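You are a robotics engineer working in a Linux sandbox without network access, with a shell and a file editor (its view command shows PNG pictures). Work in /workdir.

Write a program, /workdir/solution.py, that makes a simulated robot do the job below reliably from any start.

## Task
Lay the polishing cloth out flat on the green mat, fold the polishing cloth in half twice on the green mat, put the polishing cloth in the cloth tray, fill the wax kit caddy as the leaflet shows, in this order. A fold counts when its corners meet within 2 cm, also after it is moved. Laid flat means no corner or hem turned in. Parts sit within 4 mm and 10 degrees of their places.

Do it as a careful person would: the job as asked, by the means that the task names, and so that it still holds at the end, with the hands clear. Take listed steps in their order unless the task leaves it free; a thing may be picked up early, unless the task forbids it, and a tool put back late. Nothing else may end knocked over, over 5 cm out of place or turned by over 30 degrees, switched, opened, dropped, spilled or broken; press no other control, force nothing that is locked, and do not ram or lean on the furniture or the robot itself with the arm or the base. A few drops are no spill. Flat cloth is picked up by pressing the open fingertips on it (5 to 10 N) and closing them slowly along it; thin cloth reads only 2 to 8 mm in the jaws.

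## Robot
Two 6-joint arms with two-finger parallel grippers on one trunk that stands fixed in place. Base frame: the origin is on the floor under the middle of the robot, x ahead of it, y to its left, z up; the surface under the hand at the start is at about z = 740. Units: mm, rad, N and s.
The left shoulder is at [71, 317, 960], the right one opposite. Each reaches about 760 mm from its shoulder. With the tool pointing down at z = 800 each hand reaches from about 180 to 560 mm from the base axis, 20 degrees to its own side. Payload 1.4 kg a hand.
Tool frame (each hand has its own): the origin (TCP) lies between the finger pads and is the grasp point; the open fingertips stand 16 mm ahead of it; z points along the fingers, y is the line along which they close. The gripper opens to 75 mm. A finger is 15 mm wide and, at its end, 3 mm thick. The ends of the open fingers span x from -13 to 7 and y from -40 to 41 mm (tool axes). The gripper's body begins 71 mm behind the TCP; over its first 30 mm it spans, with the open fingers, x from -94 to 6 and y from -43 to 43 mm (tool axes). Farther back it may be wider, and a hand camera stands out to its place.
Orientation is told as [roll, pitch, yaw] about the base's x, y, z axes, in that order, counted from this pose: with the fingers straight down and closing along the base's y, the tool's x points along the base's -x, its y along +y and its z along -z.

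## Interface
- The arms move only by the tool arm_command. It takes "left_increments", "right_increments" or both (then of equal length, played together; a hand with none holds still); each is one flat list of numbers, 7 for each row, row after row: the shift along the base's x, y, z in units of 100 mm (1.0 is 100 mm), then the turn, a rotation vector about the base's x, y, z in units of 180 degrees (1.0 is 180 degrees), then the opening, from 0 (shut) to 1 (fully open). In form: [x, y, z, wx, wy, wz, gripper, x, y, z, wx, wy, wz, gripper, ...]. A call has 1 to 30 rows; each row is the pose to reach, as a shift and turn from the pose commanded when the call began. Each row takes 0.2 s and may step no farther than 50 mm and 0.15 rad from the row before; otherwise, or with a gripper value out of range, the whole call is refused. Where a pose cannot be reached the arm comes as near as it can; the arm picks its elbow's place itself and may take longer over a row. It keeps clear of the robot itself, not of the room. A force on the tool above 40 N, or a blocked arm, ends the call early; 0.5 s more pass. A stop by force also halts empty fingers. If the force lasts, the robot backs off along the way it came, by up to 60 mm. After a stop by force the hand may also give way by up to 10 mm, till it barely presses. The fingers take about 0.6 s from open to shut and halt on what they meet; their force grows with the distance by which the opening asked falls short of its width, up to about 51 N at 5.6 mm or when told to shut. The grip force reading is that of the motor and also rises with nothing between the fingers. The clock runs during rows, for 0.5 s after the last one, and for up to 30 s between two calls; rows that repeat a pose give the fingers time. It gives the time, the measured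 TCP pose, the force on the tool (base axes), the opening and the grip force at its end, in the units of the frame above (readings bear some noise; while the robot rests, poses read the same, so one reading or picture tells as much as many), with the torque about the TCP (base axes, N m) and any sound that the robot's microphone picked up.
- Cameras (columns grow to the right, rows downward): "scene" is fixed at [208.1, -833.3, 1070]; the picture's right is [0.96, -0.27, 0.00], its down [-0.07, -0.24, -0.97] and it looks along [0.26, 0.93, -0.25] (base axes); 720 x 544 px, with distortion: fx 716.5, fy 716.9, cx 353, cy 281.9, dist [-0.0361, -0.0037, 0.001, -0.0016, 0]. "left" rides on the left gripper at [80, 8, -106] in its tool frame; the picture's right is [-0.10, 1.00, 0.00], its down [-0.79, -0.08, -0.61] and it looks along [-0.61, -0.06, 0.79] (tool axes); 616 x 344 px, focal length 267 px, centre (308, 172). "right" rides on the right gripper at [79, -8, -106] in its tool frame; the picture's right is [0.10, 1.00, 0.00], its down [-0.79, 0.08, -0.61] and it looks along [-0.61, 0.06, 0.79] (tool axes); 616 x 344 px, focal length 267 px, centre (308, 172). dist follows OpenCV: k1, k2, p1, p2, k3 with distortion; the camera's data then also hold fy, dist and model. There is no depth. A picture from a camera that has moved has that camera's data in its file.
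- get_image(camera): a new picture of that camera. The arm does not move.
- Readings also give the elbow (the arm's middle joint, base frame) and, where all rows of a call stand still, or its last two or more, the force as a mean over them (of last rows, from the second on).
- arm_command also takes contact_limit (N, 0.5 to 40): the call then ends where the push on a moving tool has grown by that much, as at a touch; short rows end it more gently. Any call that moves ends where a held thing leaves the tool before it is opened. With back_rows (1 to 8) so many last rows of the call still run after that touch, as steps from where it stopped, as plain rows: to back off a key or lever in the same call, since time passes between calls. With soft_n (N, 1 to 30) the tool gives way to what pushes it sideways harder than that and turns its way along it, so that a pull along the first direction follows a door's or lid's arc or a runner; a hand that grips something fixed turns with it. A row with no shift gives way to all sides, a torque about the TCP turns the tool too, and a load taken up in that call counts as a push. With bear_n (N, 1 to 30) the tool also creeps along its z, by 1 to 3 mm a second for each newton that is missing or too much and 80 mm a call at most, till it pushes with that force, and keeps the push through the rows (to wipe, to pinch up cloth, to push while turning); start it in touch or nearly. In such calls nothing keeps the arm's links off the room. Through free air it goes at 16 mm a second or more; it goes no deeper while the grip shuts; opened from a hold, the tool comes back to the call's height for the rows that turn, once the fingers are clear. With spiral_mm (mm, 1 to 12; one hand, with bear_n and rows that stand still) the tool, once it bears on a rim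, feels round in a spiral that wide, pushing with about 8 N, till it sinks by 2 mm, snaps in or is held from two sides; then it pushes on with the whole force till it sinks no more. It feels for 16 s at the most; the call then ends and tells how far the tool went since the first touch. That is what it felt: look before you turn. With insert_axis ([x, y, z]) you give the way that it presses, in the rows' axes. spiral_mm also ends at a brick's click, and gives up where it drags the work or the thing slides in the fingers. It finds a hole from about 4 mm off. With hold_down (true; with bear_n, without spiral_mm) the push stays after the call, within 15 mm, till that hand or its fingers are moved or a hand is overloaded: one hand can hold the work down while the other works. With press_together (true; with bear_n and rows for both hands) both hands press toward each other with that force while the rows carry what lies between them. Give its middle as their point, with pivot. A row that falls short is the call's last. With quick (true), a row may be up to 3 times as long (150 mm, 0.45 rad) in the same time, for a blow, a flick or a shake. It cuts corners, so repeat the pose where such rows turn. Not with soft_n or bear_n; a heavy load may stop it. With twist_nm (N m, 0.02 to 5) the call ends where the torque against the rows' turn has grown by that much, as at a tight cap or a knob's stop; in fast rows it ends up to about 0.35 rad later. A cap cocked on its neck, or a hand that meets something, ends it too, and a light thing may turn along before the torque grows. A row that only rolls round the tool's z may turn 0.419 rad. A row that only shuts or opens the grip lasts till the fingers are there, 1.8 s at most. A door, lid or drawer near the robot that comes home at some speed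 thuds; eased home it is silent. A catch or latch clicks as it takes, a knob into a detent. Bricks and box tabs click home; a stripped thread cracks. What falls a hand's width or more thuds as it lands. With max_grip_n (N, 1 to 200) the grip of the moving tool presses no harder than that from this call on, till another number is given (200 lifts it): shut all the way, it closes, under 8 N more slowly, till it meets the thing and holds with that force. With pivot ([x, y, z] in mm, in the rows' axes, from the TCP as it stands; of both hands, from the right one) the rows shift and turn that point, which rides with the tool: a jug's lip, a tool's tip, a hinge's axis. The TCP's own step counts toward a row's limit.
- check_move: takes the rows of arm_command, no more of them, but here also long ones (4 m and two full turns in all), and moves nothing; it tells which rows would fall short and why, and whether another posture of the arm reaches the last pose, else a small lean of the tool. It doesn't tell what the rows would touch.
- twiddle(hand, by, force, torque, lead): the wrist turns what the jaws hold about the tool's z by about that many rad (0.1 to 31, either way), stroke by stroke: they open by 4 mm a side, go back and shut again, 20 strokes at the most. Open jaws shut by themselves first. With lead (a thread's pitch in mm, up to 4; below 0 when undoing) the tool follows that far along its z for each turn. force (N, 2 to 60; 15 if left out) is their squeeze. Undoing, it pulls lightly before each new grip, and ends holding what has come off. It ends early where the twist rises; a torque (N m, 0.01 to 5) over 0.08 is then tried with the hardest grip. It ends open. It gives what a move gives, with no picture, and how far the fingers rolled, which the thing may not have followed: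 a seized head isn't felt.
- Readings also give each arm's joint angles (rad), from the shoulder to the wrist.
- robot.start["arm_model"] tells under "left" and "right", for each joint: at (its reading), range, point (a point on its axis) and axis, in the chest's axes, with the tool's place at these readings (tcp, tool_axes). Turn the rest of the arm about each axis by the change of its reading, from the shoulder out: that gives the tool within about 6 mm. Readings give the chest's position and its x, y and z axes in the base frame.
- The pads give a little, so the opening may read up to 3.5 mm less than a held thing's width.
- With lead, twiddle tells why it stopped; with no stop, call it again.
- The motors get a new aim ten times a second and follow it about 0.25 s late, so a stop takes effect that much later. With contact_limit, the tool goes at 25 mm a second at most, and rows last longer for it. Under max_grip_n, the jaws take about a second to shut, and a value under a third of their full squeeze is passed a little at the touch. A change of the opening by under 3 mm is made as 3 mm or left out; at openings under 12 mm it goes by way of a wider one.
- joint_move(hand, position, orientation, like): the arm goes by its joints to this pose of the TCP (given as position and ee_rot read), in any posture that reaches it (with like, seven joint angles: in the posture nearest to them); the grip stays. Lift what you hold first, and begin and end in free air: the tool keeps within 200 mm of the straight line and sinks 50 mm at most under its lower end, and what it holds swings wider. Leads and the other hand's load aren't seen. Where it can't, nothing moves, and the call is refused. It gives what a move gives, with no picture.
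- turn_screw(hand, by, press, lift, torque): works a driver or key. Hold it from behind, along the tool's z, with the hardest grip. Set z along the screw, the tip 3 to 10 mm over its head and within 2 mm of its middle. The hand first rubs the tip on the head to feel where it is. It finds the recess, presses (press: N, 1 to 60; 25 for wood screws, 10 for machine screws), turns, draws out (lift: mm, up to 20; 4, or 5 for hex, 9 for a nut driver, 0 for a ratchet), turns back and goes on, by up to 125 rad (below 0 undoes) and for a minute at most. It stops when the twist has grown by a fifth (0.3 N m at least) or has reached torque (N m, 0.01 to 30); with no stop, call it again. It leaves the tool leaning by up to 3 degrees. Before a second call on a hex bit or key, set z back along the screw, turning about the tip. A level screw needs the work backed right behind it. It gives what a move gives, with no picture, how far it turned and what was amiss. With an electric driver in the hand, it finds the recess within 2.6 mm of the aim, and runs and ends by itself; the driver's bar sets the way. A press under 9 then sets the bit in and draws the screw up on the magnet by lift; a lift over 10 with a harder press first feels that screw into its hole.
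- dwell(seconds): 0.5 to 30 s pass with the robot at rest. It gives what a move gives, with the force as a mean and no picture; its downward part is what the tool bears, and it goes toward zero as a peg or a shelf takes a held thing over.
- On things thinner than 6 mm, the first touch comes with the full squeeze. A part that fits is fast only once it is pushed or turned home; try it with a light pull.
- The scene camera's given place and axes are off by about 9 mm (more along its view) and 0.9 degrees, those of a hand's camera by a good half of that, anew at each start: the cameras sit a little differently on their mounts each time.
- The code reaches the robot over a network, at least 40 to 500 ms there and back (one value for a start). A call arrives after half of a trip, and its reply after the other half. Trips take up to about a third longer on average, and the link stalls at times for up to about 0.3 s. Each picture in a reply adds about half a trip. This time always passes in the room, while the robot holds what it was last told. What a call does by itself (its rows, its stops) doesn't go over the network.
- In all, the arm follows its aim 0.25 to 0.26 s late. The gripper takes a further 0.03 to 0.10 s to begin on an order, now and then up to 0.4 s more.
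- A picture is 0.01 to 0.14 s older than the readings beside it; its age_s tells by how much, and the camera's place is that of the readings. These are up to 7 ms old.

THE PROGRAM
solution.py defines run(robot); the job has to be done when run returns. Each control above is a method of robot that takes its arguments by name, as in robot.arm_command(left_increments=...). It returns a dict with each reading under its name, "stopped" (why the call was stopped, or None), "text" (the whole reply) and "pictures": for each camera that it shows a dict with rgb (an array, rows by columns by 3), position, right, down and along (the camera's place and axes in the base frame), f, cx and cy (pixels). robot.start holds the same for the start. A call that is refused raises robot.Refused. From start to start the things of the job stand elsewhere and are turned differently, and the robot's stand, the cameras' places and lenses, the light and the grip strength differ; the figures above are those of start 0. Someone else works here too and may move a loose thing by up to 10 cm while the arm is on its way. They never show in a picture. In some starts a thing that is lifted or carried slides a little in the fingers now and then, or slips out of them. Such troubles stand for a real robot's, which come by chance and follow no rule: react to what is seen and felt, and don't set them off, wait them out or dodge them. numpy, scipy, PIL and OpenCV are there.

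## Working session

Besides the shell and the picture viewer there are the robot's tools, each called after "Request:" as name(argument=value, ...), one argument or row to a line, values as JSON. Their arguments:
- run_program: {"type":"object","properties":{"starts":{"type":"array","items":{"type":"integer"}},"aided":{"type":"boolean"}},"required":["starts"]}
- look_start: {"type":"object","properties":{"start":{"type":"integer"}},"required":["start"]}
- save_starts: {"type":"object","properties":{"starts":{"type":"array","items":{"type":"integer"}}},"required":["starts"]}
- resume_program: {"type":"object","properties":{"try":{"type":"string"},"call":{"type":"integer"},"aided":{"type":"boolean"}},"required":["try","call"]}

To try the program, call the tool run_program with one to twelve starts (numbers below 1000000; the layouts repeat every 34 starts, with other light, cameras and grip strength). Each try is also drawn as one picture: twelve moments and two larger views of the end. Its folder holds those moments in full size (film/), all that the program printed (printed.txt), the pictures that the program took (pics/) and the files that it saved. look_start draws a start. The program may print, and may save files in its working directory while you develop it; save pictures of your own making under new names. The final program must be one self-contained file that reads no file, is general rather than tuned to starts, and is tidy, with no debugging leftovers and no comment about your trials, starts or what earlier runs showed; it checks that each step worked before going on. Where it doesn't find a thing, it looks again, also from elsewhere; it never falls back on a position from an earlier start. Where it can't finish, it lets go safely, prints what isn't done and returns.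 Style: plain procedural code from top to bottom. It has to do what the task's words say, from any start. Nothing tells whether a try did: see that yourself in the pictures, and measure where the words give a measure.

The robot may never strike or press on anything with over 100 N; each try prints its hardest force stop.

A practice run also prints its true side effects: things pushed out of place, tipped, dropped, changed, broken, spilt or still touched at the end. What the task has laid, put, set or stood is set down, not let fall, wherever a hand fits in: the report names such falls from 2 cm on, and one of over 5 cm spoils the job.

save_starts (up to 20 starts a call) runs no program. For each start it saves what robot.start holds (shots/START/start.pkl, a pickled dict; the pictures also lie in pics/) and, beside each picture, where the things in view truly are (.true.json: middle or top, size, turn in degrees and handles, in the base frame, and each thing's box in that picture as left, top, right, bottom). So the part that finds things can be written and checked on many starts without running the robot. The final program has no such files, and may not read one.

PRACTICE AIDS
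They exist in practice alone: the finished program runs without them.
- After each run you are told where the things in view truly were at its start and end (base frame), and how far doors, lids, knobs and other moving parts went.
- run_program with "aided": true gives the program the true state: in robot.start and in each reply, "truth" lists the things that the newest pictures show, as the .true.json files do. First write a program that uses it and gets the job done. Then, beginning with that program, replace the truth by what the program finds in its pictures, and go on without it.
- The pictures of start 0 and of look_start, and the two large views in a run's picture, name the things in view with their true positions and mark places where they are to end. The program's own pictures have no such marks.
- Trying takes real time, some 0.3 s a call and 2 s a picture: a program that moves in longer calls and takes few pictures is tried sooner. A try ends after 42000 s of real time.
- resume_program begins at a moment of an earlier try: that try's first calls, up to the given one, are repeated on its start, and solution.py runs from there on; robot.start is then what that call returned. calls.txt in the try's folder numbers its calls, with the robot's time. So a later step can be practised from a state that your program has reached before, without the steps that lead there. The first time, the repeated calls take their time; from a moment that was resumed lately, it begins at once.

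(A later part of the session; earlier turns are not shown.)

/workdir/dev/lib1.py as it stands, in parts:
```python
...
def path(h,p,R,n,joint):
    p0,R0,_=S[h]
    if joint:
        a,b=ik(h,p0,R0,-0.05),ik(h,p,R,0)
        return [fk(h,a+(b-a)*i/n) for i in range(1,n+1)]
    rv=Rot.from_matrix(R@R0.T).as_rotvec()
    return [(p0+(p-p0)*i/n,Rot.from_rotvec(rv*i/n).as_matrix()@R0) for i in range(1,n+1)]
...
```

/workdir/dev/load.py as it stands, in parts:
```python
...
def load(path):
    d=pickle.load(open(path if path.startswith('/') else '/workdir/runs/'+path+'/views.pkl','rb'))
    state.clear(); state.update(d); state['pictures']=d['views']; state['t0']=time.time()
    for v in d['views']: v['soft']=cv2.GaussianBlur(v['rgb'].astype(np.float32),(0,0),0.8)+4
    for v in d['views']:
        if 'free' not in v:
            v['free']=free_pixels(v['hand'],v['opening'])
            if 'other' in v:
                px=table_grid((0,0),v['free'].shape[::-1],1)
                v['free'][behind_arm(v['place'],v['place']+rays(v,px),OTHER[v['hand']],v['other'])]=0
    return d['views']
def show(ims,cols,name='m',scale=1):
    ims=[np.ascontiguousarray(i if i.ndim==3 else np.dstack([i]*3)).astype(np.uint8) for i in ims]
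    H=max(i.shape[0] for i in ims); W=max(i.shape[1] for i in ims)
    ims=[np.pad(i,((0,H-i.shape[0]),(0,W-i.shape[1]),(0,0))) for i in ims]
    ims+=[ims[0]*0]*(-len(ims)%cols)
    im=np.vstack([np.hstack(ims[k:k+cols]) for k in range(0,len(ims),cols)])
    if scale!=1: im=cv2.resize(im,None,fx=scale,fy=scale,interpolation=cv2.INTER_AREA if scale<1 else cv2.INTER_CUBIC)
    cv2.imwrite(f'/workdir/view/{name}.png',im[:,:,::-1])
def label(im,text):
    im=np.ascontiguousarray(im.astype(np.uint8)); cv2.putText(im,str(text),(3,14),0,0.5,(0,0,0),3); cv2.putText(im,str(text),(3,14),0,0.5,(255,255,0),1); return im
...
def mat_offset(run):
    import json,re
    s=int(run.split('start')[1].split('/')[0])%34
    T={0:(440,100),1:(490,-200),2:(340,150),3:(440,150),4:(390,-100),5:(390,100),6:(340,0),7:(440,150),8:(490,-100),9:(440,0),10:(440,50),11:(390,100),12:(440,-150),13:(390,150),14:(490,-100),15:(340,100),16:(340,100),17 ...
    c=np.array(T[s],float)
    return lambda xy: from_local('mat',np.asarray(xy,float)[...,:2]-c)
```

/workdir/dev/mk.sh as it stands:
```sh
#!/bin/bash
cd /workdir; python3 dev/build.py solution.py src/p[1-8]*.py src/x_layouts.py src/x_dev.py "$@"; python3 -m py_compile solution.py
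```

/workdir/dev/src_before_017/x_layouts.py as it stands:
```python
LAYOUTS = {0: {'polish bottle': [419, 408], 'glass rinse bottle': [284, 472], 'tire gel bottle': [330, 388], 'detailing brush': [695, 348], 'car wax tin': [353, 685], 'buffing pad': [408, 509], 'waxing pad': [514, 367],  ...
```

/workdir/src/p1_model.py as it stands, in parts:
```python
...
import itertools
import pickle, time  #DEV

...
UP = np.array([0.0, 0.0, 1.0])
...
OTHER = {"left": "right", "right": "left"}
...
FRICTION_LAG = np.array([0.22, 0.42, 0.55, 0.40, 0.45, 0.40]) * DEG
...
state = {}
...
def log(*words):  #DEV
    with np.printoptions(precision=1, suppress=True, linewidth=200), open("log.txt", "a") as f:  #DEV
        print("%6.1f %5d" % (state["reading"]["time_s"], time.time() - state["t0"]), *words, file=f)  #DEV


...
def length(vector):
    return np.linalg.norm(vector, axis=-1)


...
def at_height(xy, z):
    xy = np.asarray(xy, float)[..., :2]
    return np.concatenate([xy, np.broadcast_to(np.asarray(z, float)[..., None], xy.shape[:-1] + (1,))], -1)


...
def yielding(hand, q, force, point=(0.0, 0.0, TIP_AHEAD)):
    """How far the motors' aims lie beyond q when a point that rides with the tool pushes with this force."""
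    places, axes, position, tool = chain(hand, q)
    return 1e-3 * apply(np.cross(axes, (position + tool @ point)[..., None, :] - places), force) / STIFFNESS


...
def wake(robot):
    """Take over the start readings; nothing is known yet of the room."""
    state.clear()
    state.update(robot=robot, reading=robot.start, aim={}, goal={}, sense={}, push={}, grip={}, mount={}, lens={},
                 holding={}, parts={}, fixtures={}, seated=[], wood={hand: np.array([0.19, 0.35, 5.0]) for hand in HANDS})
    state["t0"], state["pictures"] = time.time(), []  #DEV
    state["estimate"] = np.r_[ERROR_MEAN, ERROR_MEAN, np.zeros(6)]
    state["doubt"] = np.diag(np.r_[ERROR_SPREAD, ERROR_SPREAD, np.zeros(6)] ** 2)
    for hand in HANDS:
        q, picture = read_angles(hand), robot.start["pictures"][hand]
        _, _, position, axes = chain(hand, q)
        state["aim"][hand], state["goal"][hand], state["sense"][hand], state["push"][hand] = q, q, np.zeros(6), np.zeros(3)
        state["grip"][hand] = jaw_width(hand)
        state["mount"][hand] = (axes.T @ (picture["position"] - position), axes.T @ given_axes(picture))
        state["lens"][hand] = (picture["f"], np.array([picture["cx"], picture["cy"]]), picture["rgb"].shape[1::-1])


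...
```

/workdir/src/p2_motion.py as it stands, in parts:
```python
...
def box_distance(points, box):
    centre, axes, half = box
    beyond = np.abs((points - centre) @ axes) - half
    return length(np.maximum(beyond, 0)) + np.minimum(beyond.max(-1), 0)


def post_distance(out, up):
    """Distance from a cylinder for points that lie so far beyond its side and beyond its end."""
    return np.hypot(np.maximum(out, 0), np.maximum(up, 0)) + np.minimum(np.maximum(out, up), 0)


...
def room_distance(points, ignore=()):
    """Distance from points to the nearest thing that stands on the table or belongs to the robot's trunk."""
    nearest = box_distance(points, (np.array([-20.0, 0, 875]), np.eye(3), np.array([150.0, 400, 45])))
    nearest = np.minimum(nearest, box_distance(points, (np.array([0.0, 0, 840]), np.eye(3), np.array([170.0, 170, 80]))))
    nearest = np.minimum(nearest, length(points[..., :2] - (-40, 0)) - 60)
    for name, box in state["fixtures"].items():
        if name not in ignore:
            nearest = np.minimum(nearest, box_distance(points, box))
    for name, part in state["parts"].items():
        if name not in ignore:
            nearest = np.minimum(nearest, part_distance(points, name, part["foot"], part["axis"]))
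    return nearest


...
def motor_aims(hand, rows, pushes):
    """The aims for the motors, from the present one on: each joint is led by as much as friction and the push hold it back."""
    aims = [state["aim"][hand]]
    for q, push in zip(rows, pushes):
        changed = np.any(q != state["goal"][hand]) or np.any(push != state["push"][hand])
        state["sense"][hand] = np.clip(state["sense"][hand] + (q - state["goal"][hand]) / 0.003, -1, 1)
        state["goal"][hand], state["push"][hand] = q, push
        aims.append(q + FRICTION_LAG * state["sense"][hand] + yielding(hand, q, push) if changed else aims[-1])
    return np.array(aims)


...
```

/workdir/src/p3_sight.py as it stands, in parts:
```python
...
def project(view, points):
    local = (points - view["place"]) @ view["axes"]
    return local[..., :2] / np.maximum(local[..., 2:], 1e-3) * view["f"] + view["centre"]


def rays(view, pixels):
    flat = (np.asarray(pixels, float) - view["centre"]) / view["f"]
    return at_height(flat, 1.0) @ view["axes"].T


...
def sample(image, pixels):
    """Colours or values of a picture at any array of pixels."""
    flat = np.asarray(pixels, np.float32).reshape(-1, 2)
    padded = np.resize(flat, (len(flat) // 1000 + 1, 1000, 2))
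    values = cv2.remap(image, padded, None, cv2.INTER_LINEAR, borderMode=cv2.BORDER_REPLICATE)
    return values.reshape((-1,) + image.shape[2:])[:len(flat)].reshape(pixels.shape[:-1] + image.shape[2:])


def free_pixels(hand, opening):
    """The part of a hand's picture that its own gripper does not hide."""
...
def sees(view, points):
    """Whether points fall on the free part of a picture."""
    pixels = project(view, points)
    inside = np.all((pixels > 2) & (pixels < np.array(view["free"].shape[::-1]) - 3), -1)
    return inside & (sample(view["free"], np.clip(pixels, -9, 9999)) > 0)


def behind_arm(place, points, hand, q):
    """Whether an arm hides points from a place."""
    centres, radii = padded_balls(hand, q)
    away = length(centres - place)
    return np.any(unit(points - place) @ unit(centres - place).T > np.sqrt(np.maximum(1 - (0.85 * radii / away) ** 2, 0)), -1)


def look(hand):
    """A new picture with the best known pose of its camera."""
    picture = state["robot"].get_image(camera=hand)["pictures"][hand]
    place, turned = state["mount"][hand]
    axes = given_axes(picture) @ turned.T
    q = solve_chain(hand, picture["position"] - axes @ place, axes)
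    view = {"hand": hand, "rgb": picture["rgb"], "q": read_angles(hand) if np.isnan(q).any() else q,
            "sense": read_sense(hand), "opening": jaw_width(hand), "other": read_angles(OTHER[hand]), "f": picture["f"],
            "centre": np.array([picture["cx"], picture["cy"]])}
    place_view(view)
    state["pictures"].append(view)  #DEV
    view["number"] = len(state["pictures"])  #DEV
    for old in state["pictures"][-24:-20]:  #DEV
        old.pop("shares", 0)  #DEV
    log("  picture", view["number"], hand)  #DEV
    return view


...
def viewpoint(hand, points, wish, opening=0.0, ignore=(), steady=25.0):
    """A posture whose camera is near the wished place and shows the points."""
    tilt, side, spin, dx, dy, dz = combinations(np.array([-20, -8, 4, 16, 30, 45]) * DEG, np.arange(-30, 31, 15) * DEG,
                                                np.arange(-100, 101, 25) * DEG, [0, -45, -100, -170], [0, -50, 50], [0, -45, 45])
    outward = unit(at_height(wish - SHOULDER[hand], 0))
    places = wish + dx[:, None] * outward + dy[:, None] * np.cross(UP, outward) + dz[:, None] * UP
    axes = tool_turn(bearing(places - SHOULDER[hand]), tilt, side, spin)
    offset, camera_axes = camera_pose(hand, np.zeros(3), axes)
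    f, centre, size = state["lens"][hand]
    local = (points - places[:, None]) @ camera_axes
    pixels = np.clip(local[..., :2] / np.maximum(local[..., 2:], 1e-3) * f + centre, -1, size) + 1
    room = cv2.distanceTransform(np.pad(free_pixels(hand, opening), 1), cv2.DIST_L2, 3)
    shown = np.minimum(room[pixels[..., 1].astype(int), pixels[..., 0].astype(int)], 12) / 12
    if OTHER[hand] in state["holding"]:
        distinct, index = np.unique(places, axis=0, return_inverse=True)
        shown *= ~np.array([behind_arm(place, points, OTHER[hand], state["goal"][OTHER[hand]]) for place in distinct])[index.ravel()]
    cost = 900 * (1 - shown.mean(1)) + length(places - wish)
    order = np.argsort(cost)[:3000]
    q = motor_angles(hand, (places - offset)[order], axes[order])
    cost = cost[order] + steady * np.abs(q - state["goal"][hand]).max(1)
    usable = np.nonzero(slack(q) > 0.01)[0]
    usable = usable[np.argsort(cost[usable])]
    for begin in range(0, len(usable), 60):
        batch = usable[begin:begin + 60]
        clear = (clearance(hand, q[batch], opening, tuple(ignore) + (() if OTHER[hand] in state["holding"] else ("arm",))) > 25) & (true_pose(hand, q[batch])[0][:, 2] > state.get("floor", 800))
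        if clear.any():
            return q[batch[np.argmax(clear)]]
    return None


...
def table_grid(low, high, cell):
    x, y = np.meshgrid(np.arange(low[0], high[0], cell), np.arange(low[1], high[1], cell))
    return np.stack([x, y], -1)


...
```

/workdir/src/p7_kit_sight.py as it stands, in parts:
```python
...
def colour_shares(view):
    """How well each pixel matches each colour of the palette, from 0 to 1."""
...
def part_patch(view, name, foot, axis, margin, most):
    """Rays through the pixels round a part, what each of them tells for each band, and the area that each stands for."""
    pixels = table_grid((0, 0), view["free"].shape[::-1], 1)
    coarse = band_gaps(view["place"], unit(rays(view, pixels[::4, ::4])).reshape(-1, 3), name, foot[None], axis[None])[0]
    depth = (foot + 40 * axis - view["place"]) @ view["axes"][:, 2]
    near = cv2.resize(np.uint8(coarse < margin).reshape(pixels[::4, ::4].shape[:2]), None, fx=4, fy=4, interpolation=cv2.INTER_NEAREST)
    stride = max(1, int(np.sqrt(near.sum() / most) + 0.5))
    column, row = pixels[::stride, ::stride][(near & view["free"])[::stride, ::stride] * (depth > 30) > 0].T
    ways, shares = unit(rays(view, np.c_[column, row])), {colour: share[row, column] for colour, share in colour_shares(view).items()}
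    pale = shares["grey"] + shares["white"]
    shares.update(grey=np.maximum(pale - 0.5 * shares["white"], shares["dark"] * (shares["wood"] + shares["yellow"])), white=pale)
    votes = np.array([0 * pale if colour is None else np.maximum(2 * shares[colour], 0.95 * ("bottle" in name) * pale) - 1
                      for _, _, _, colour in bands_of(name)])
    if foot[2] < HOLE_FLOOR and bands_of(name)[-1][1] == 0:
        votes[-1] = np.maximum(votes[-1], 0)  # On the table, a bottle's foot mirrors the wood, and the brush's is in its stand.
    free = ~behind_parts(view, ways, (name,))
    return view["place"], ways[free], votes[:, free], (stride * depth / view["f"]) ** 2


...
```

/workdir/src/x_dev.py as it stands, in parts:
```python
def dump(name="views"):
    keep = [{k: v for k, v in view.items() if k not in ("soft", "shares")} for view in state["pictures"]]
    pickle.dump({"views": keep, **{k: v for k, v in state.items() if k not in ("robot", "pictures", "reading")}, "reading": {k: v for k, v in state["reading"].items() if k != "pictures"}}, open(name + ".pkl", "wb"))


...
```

View /workdir/view/m.png

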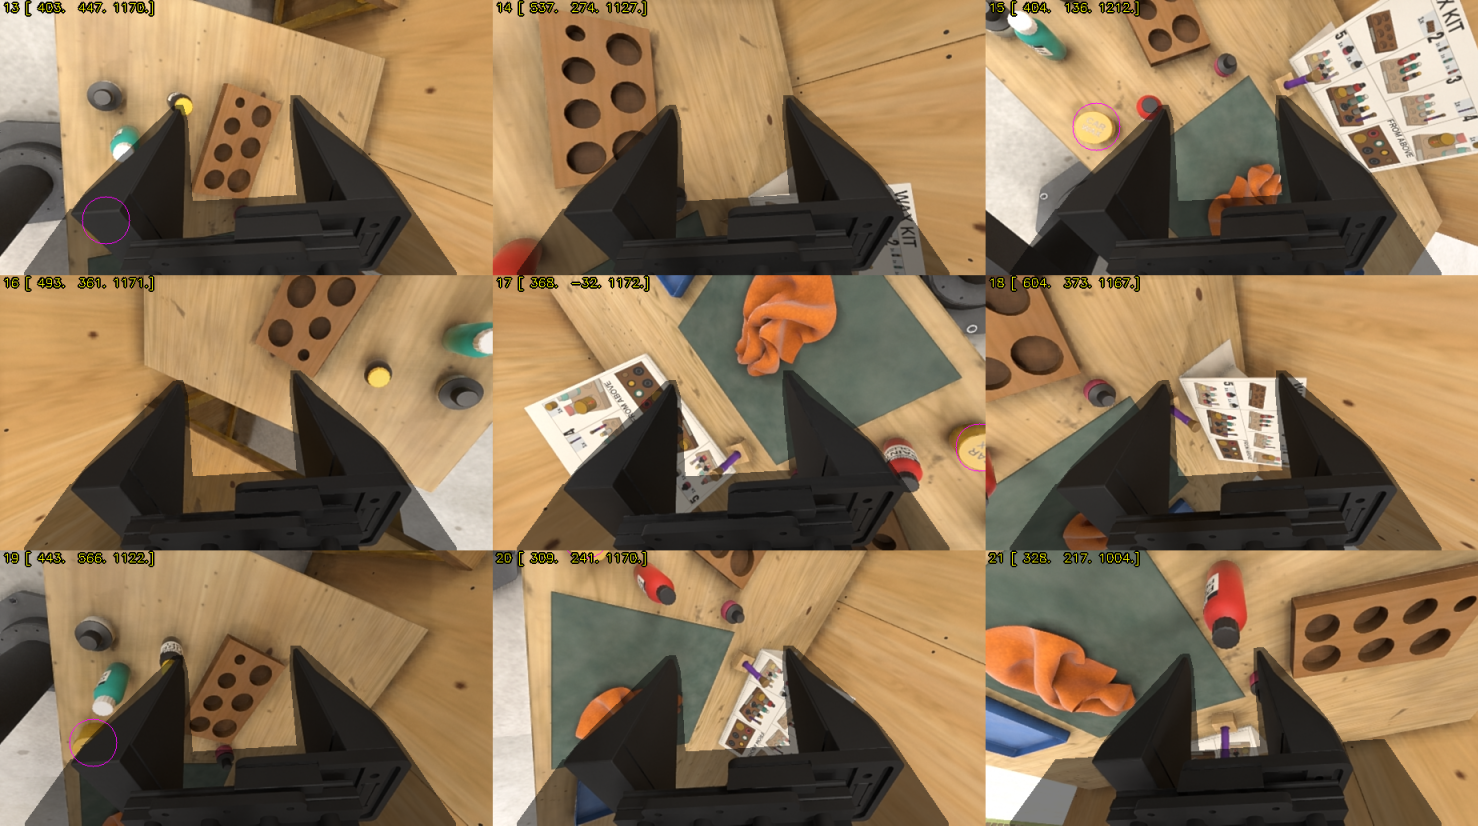

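```bash
cd /workdir/dev; cat > t36.py <<'E'
from load import *
import re
S.log=lambda *w: None
def tones_of(v):
    r,g,b=np.moveaxis(np.log(v['soft']),-1,0); t=np.dstack([r-g,g-b,np.log(v['soft'].mean(-1))])
    spots=t[::4,::4][v['free'][::4,::4]>0]; wood=state['wood'][v['hand']]
    for reach in (0.12,0.08,0.06):
        near=length(spots[:,:2]-wood[:2])<reach; wood=np.median(spots[near],0) if near.mean()>0.08 else wood
    return t-wood,wood
np.set_printoptions(precision=2)
for run in sys.argv[1:]:
    try: VV=load(run)
    except Exception: continue
    L=S.LAYOUTS[int(run.split('start')[1])%34]; conv=mat_offset(run)
    tin=at_height(conv(np.array(L['car wax tin']))+table_grid((-14,-14),(15,15),3).reshape(-1,2),786); out=[]
    for v in VV[:24]:
        if v['hand']=='left' and sees(v,tin).all() and v['place'][2]>1050:
            t,w=tones_of(v); c=np.median(sample(np.float32(t),project(v,tin)),0); y=np.mean(sample(np.float32(colour_shares(v)['yellow']),project(v,tin)))
            out.append(f"{v['number']} {c} y{y:.1f} L{np.exp(w[2]):.0f}")
    print(run,' | '.join(out[:4]))
E
python3 t36.py $(cd ../runs; ls -d 03[012]_*) | cut -c1-200
```

```text
031_start0 5 [0.01 0.24 0.11] y0.8 L148 | 14 [0.01 0.24 0.01] y0.8 L161 | 15 [0.01 0.24 0.02] y0.8 L155 | 19 [-0.    0.26  0.01] y0.9 L172
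031_start1 1 [-0.    0.13 -0.07] y0.3 L156 | 7 [ 0.04  0.47 -0.  ] y1.0 L162 | 8 [ 0.04  0.44 -0.02] y1.0 L158 | 12 [0.03 0.34 0.02] y1.0 L163
031_start10 1 [ 0.02  0.28 -0.1 ] y0.6 L158 | 5 [-0.01  0.1   0.15] y0.0 L151 | 14 [ 0.01  0.31 -0.15] y1.0 L170
031_start22 16 [ 0.05  0.46 -0.17] y1.0 L197 | 17 [ 0.04  0.46 -0.15] y1.0 L206 | 18 [0.01 0.28 0.01] y1.0 L185 | 19 [0.01 0.28 0.02] y1.0 L172
031_start26 14 [-0.    0.16  0.05] y0.3 L143
031_start3 3 [-0.02  0.22  0.2 ] y0.6 L143 | 5 [-0.02  0.11  0.17] y0.1 L143 | 12 [-0.03  0.08  0.19] y0.1 L154 | 14 [ 0.03  0.36 -0.14] y1.0 L154
031_start4 8 [0.03 0.35 0.04] y1.0 L129 | 14 [ 0.02  0.34 -0.12] y1.0 L188 | 15 [-0.04 -0.02  0.17] y0.0 L140
031_start9 1 [ 0.05  0.51 -0.04] y0.9 L149 | 7 [ 0.03  0.45 -0.04] y1.0 L144 | 9 [ 0.04  0.37 -0.06] y1.0 L153 | 12 [ 0.03  0.4  -0.01] y1.0 L148
032_start34 1 [0.   0.06 0.07] y0.4 L161 | 14 [-0.01  0.22  0.02] y0.7 L184 | 15 [-0.01  0.21  0.02] y0.6 L180 | 16 [-0.05  0.06  0.14] y0.0 L159
032_start35 1 [ 0.    0.18 -0.09] y0.5 L144 | 7 [ 0.04  0.43 -0.03] y1.0 L158 | 8 [0.03 0.44 0.01] y0.9 L131 | 12 [ 0.03  0.33 -0.04] y1.0 L159
032_start37 3 [-0.01  0.19  0.07] y0.5 L166 | 5 [-0.04  0.08  0.31] y0.1 L154 | 14 [ 0.03  0.34 -0.09] y1.0 L159
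032_start42 1 [ 0.02  0.27 -0.09] y0.6 L159 | 7 [ 0.02  0.41 -0.02] y1.0 L156 | 9 [ 0.03  0.31 -0.03] y1.0 L153 | 12 [-0.03  0.09  0.13] y0.1 L155
032_start45 1 [ 0.03  0.07 -0.15] y0.2 L158 | 5 [0.01 0.23 0.01] y0.7 L182 | 14 [ 0.02  0.25 -0.16] y0.7 L179 | 17 [ 0.05  0.43 -0.26] y1.0 L154
```

```bash
cd /workdir/dev; cat > t37.py <<'E'
exec(open('t36.py').read().split("np.set_print")[0])
ims=[]
for run,n in (('032_start42',15),('032_start42',12),('031_start3',12),('031_start4',15),('032_start34',16),('032_start37',5)):
    v={v['number']:v for v in load(run)}[n]; t,w=tones_of(v)
    g=np.clip((t[...,1]+0.6*np.minimum(t[...,2],0.25)-1.0*t[...,0]-0.1)/0.06,0,1)*np.clip(t[...,2]/0.05,0,1)*(t[...,0]>-0.12)
    ims+=[label(v['rgb'],f'{run} {n}')[:250],np.dstack([g*255,colour_shares(v)['yellow']*255,g*0])[:250]]
show(ims,4,scale=0.62)
E
python3 t37.py
```

```text
(no output)
```

View /workdir/view/m.png

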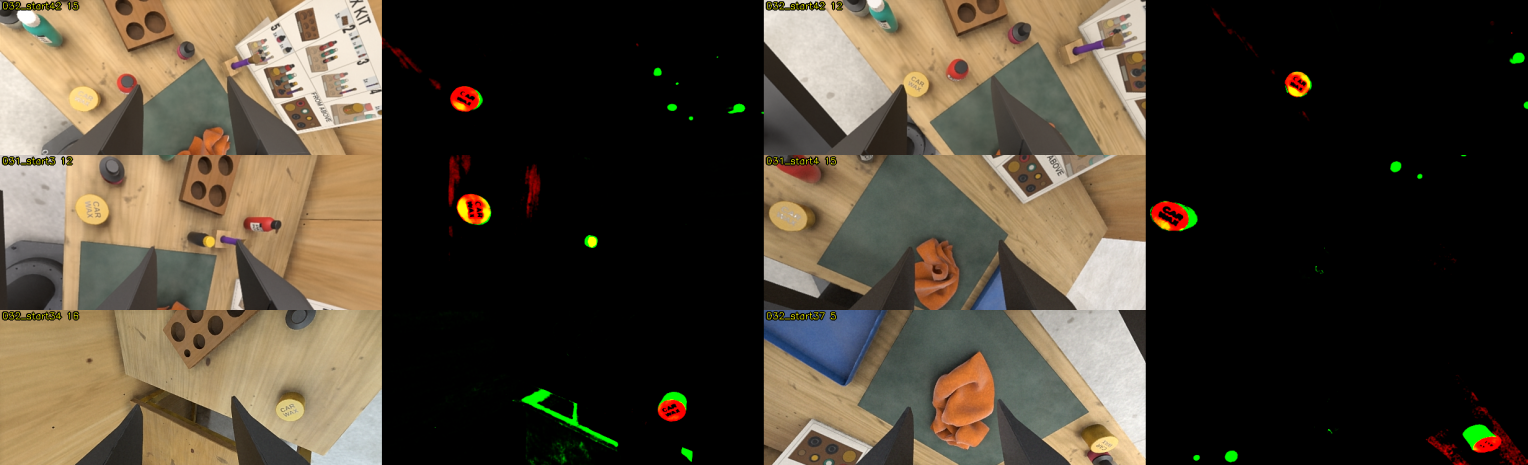

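```bash
cd /workdir/dev; grep -B1 "HELD polish" ../runs/032_start37/log.txt | grep -o "picture [0-9]*" | head -3; for s in 34 42 35; do grep -n "TAKEN waxing pad True\|TAKEN buffing pad True" -A12 ../runs/032_start$s/log.txt | grep -o "picture [0-9]*\|TAKEN.*" | tr '\n' ' '; echo; done
```

```text
picture 18
picture 19
picture 20
TAKEN buffing pad True picture 47 picture 48 picture 49 TAKEN waxing pad True picture 53 picture 54 picture 55 
TAKEN buffing pad True picture 60 picture 61 picture 62 TAKEN waxing pad True picture 65 picture 66 picture 67 
TAKEN buffing pad True picture 43 TAKEN waxing pad True picture 46 picture 47 picture 48 
```

```bash
cd /workdir/dev; cat > t38.py <<'E'
exec(open('t36.py').read().split("np.set_print")[0])
ims=[]
for run,ns in (('032_start37',(18,)),('032_start34',(47,53)),('032_start42',(60,65)),('032_start35',(43,46))):
    V={v['number']:v for v in load(run)}
    for n in ns:
        v=V[n]; s=colour_shares(v)
        ims+=[label(v['rgb'][:230,150:470],f'{run} {n} w{v["opening"]:.0f}'),np.dstack([s['red']*255+s['orange']*120,s['pink']*255+s['orange']*120,(s['grey']+s['white'])*255]).clip(0,255)[:230,150:470]]
show(ims,6,scale=0.8)
E
python3 t38.py
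```

```text
(no output)
```

View /workdir/view/m.png

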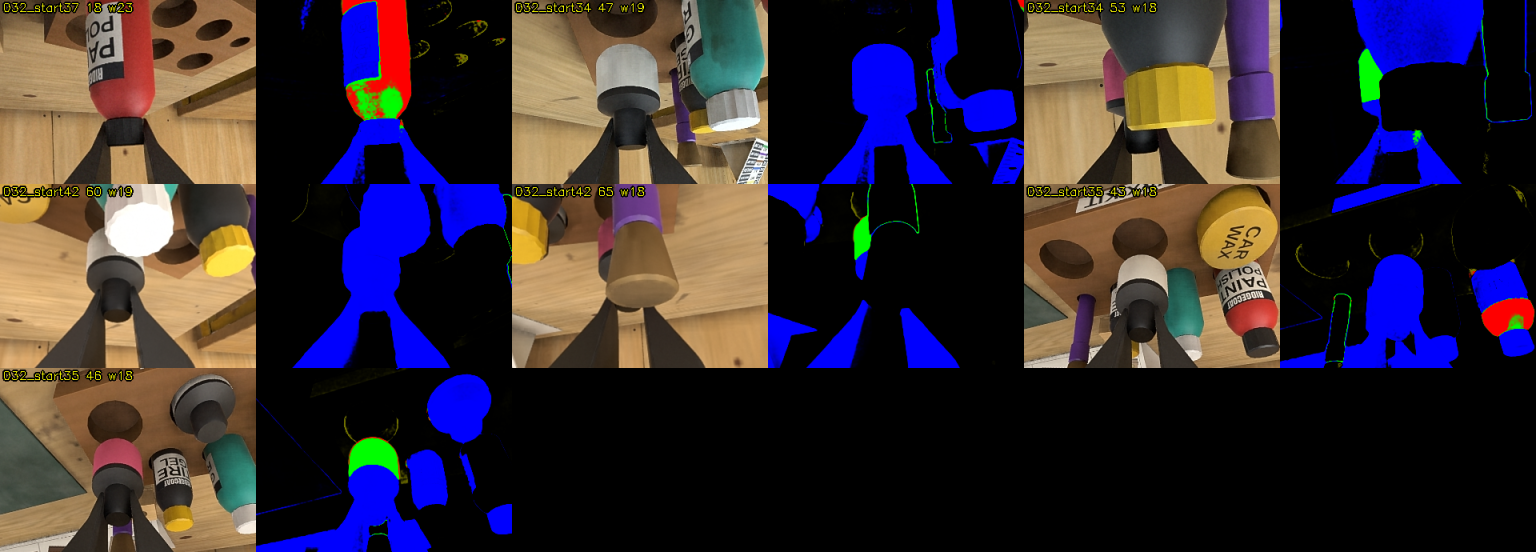

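```bash
cd /workdir; cat runs/032_start35/pics/011_left.json; echo; head -14 runs/032_start35/calls.txt | cut -c1-120; cat src/p4_cloth_sight.py
```

```text
1 0.1 s get_image
2 0.5 s get_image
3 4.4 s arm_command
4 4.6 s get_image
5 6.7 s arm_command
6 6.9 s get_image
7 12.2 s arm_command
8 12.4 s get_image
9 15.1 s arm_command
10 15.3 s get_image
11 19.2 s arm_command
12 19.4 s get_image
13 21.1 s arm_command
14 21.3 s get_image
# ---------------------------------------------------------------- seeing the cloth

def cloth_outline(views, spot, radius):
    """The outline of the cloth that lies round a spot, on the mat's plane, at steps of 2 mm, anticlockwise; or None."""
    cell, middle = 1.5, errors_of("mat")[:2]
    grid = table_grid(middle - (300, 480), middle + (300, 380), cell)
    points = at_height(grid, MAT_Z + 2)
    on_mat = np.all(np.abs(to_local("mat", grid)) < MAT_HALF - 4, -1)
    cloth, bare = np.zeros(on_mat.shape, bool), np.zeros(on_mat.shape, bool)
    for view in views:
        colours = sample(view["soft"], np.clip(project(view, points), -9, 9999))
        red, green, blue = np.moveaxis(colours, -1, 0)
        orange = cloth_mask(colours) | (on_mat & (red > green * 1.27) & (red > 70))
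        seen = sees(view, points)
        cloth |= seen & orange
        bare |= seen & ~orange & np.where(on_mat, mat_mask(colours), (green > blue * 1.15) | (blue > red * 1.3))
    mask = cv2.morphologyEx((cloth & ~bare).astype(np.uint8), cv2.MORPH_CLOSE, np.ones((3, 3)))
    mask = cv2.morphologyEx(mask, cv2.MORPH_OPEN, np.ones((3, 3)))
    pieces = cv2.connectedComponents(mask)[1]
    sizes = np.bincount(pieces[length(grid - spot) < radius], minlength=2)[1:] * cell ** 2
    if sizes.max() < 700:
        return None
    outline = cv2.findContours((pieces == 1 + np.argmax(sizes)).astype(np.uint8), cv2.RETR_EXTERNAL, cv2.CHAIN_APPROX_NONE)[0][0]
    outline = grid[0, 0] + cell * outline[::-1, 0]
    outline = gaussian_filter1d(outline, 1.0, axis=0, mode="wrap")
    closed = np.vstack([outline, outline[:1]])
    along = np.r_[0, np.cumsum(length(np.diff(closed, axis=0)))]
    return np.stack([np.interp(np.arange(0, along[-1], 2.0), along, column) for column in closed.T], -1)


def area_of(outline):
    return cv2.contourArea(outline.astype(np.float32))


def tips_of(outline):
    """The outline's peaks: place, sides, outward direction, angle, and how far the sides are from straight."""
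    reach = 16
    before, after = np.roll(outline, reach, 0) - outline, np.roll(outline, -reach, 0) - outline
    angle = (bearing(before) - bearing(after)) % (2 * np.pi)
    tips = []
    for index in np.nonzero((angle < 140 * DEG) & (angle == minimum_filter1d(angle, 21, mode="wrap")))[0]:
        crooked = max(np.abs((outline[(index + way * np.arange(2, reach)) % len(outline)] - outline[index]) @ across(unit(side))).max()
                      for way, side in ((-1, before[index]), (1, after[index])))
        sides = unit([before[index], after[index]])
        tips.append({"xy": outline[index], "sides": sides, "out": -unit(sides.sum(0)), "angle": angle[index], "crooked": crooked})
    return tips


def near_hand():
    return "left" if errors_of("mat")[1] > 20 else "right"


def outward_of(outline):
    return -across(unit(np.roll(outline, -3, 0) - np.roll(outline, 3, 0)))


def unseen_of(views, points):
    """Those points of the mat that no picture shows clearly."""
    shown = [np.all([sees(view, at_height(points + shift, MAT_Z)) for shift in ((4, 4), (4, -4), (-4, 4), (-4, -4))], 0) for view in views]
    return points[~np.any(shown, 0)]


def survey(hand, spot, radius, height):
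    """Look down on the mat round a spot, and again where the cloth's border was hidden.

    Gives the outline, those of its tips that lie there in clear view, and the pictures.
    """
    points = spot + table_grid((-240, -240), (241, 241), 30).reshape(-1, 2)
    points = points[(length(points - spot) < radius) & np.all(np.abs(to_local("mat", points)) < MAT_HALF + 35, 1)]
    views, wanted, hidden = [], points, np.zeros((0, 2))
    for _ in range(4):
        views.append(look_from(hand, at_height(wanted, MAT_Z), at_height(wanted.mean(0) - (30, 0), MAT_Z + height), FULL_OPENING))
        register_on_mat(views[-1])
        outline = cloth_outline(views, spot, radius)
        if outline is None:
            wanted = unseen_of(views, points)
        else:
            hidden = unseen_of(views, outline + 5 * outward_of(outline))
            wanted = hidden[length(hidden - spot) < radius][::4]
            wanted = (wanted[:, None] + [(0, 0), (35, 0), (-35, 0), (0, 35), (0, -35)]).reshape(-1, 2)
        if not len(wanted):
            break
    tips = [] if outline is None else [tip for tip in tips_of(outline)
                                       if length(tip["xy"] - spot) < radius and length(hidden - tip["xy"]).min(initial=99) > 25]
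    state.setdefault("surveys", []).append([view["number"] for view in views])  #DEV
    cloth_truth("survey", (hand, OTHER[hand], "scene"))  #DEV
    log("SURVEY", len(state["surveys"]) - 1, hand, len(views), to_local("mat", spot), [(*to_local("mat", tip["xy"]).round().astype(int).tolist(), int(tip["angle"] / DEG), round(float(tip["crooked"]), 1)) for tip in tips])  #DEV
    return outline, tips, views


def survey_cloth():
    """The cloth's outline and tips, with both hands clear of it."""
    park(OTHER[near_hand()])
    outline, tips, _ = survey(near_hand(), errors_of("mat")[:2], 400, 390)
    if outline is None:
        raise GiveUp("the cloth was not found")
    return outline, tips


def depths_in(outline, points):
    """How far inside the outline the points lie."""
    return np.array([cv2.pointPolygonTest(outline.astype(np.float32), tuple(point), True) for point in points])


def hem_trace(views, outline, tip, guide):
    """How clearly the hem that leaves a corner toward guide runs on across cloth that lies under it."""
    index = np.argmin(length(outline - tip["xy"]))
    chords = unit(outline[(index + np.array([-40, 40])) % len(outline)] - outline[(index + np.array([-4, 4])) % len(outline)])
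    side = across(chords[np.argmin(tip["sides"] @ guide)])
    along, aside = np.arange(20, 190, 3.0)[:, None, None], np.arange(-12, 12.1, 0.7)[:, None]
    nearest, best = cKDTree(outline), 0.0
    for way in heading(bearing(side * np.sign(side @ guide)) + np.arange(-12, 13) * DEG):
        points = at_height(tip["xy"] + along * way + aside * across(way), MAT_Z + 3)
        inside = nearest.query(points[..., :2])[0] > 5
        for view in views:
            colours = sample(view["soft"], np.clip(project(view, points), -9, 9999))
            usable = inside & sees(view, points) & (colours[..., 0] > 1.3 * colours[..., 1])
            usable = usable[:, 4:] & usable[:, :-4]
            shade = np.log(colours.sum(-1))
            step = (shade[:, 4:] - shade[:, :-4]) * usable
            step -= gaussian_filter1d(step, 5, axis=1) / (gaussian_filter1d(1.0 * usable, 5, axis=1) + 1e-6)
            best = max(best, (np.abs((np.clip(step, -0.06, 0.06) * usable).sum(0)) / np.sqrt(np.maximum(usable.sum(0), 20))).max())
    return best


def point_inside(outline, target, depth):
    """The point nearest to a target that lies that deep inside the outline."""
    points = np.vstack([outline - depth * outward_of(outline), target])
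    return points[np.argmin(length(points - target) + 20 * np.maximum(depth - 1 - depths_in(outline, points), 0))]


def fit_rectangle(outline):
    """Corners of the least rectangle round the outline, anticlockwise and beginning with a long side."""
    corners = cv2.boxPoints(cv2.minAreaRect(outline.astype(np.float32))).astype(float)
    if (corners[2] - corners[1]) @ across(corners[1] - corners[0]) < 0:
        corners = corners[::-1]
    return np.roll(corners, int(length(corners[1] - corners[0]) < length(corners[2] - corners[1])), 0)

cat: runs/032_start35/pics/011_left.json: No such file or directory
```

```bash
cd /workdir; cat runs/032_start35/pics/008_left.json; echo; python3 - <<'E'
import re
def sub(path, old, new, count=1):
    s=open(path).read(); assert old in s, (path, old[:60]); open(path,'w').write(s.replace(old,new,count))
P1,P2,P3,P7,P8=['src/'+n for n in ('p1_model.py','p2_motion.py','p3_sight.py','p7_kit_sight.py','p8_kit.py')]
# memory
sub(P3,'''    state["pictures"].append(view)  #DEV
    view["number"] = len(state["pictures"])  #DEV
    for old in state["pictures"][-24:-20]:  #DEV
        old.pop("shares", 0)  #DEV
''','''    for old in state["pictures"]:  #DEV
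        if "rgb" in old and sys.getrefcount(old) <= 3:  #DEV
            for key in ("shares", "soft", "free", "rgb"):  #DEV
                old.pop(key, 0)  #DEV
    state["pictures"].append(view)  #DEV
    view["number"], view["given"], view["time"] = len(state["pictures"]), np.array(picture["position"]), state["reading"]["time_s"]  #DEV
    view["sum"] = int(picture["rgb"].sum())  #DEV
''')
sub(P1,'import pickle, time  #DEV','import pickle, resource, sys, time  #DEV')
sub(P3,'''    log("  picture", view["number"], hand)  #DEV''','''    log("  picture", view["number"], hand, "MB", resource.getrusage(0).ru_maxrss // 1000)  #DEV''')
sub(P3,'''    pixels = table_grid((0, 0), view["free"].shape[::-1], 1)
    view["free"][behind_arm(view["place"], view["place"] + rays(view, pixels), OTHER[view["hand"]], view["other"])] = 0
''','''    size = view["free"].shape[::-1]
    hidden = behind_arm(view["place"], view["place"] + rays(view, table_grid((2, 2), size, 4)), OTHER[view["hand"]], view["other"])
    view["free"] &= cv2.resize(np.uint8(~hidden), size, interpolation=cv2.INTER_NEAREST)
''')
sub(P3,'''    """A posture whose camera is near the wished place and shows the points."""
''','''    """A posture whose camera is near the wished place and shows the points."""
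    points = np.random.default_rng(0).permutation(points)[:64]
''')
sub(P3,'''    local = (points - places[:, None]) @ camera_axes
    pixels = np.clip(local[..., :2] / np.maximum(local[..., 2:], 1e-3) * f + centre, -1, size) + 1
    room = cv2.distanceTransform(np.pad(free_pixels(hand, opening), 1), cv2.DIST_L2, 3)
    shown = np.minimum(room[pixels[..., 1].astype(int), pixels[..., 0].astype(int)], 12) / 12
''','''    room = np.minimum(cv2.distanceTransform(np.pad(free_pixels(hand, opening), 1), cv2.DIST_L2, 3), 12) / 12
    shown = np.zeros((len(places), len(points)), np.float32)
    for index, point in enumerate(points):
        local = np.einsum("ni,nij->nj", point - places, camera_axes)
        column, row = (np.clip(local[:, :2] / np.maximum(local[:, 2:], 1e-3) * f + centre, -1, size) + 1).astype(int).T
        shown[:, index] = room[row, column]
''')
# body
sub(P2,'''    nearest = np.minimum(nearest, box_distance(points, (np.array([0.0, 0, 840]), np.eye(3), np.array([170.0, 170, 80]))))
    nearest = np.minimum(nearest, length(points[..., :2] - (-40, 0)) - 60)
''','''    nearest = np.minimum(nearest, box_distance(points, (np.array([0.0, 0, 760]), np.eye(3), np.array([160.0, 415, 95]))) - 13)
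    nearest = np.minimum(nearest, post_distance(np.hypot(points[..., 0] - 60, np.abs(points[..., 1]) - 300) - 62, points[..., 2] - 995))
    nearest = np.minimum(nearest, length(points[..., :2] - (-40, 0)) - 60)
''')
# load
sub(P1,'holding={}, parts={}, fixtures={}, seated=[],','load={}, holding={}, parts={}, fixtures={}, seated=[],')
sub(P2,'''    """The aims for the motors, from the present one on: each joint is led by as much as friction and the push hold it back."""
    aims = [state["aim"][hand]]
''','''    """The aims for the motors, from the present one on: each joint is led by as much as friction, push and load hold it back."""
    aims, (weight, centre) = [state["aim"][hand]], state["load"].get(hand, (0.0, UP))
''')
sub(P2,'''        aims.append(q + FRICTION_LAG * state["sense"][hand] + yielding(hand, q, push) if changed else aims[-1])
''','''        lead = FRICTION_LAG * state["sense"][hand] + yielding(hand, q, push) + yielding(hand, q, weight * UP, centre)
        aims.append(q + lead if changed else aims[-1])
''')
s=open('src/x_dev.py').read().replace('("soft", "shares")','("soft", "shares", "rgb", "free")'); open('src/x_dev.py','w').write(s)
sub('dev/load.py','''    for v in d['views']: v['soft']''','''    state.setdefault('load',{}); state.setdefault('seated',[]); state.setdefault('hints',{})
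    if any('rgb' not in v for v in d['views']):
        files=sorted(glob.glob('/workdir/runs/'+path+'/pics/*_[lr]*.png'),key=lambda f:int(os.path.basename(f).split('_')[0])); table={}
        for f in files:
            im=cv2.imread(f)[:,:,::-1]; table[int(im.sum())]=im
        for v in d['views']:
            if 'rgb' not in v: v['rgb']=np.ascontiguousarray(table.get(v['sum'],np.zeros((344,616,3),np.uint8)))
    for v in d['views']: v['soft']''')
E
```

```text
cat: runs/032_start35/pics/008_left.json: No such file or directory
```

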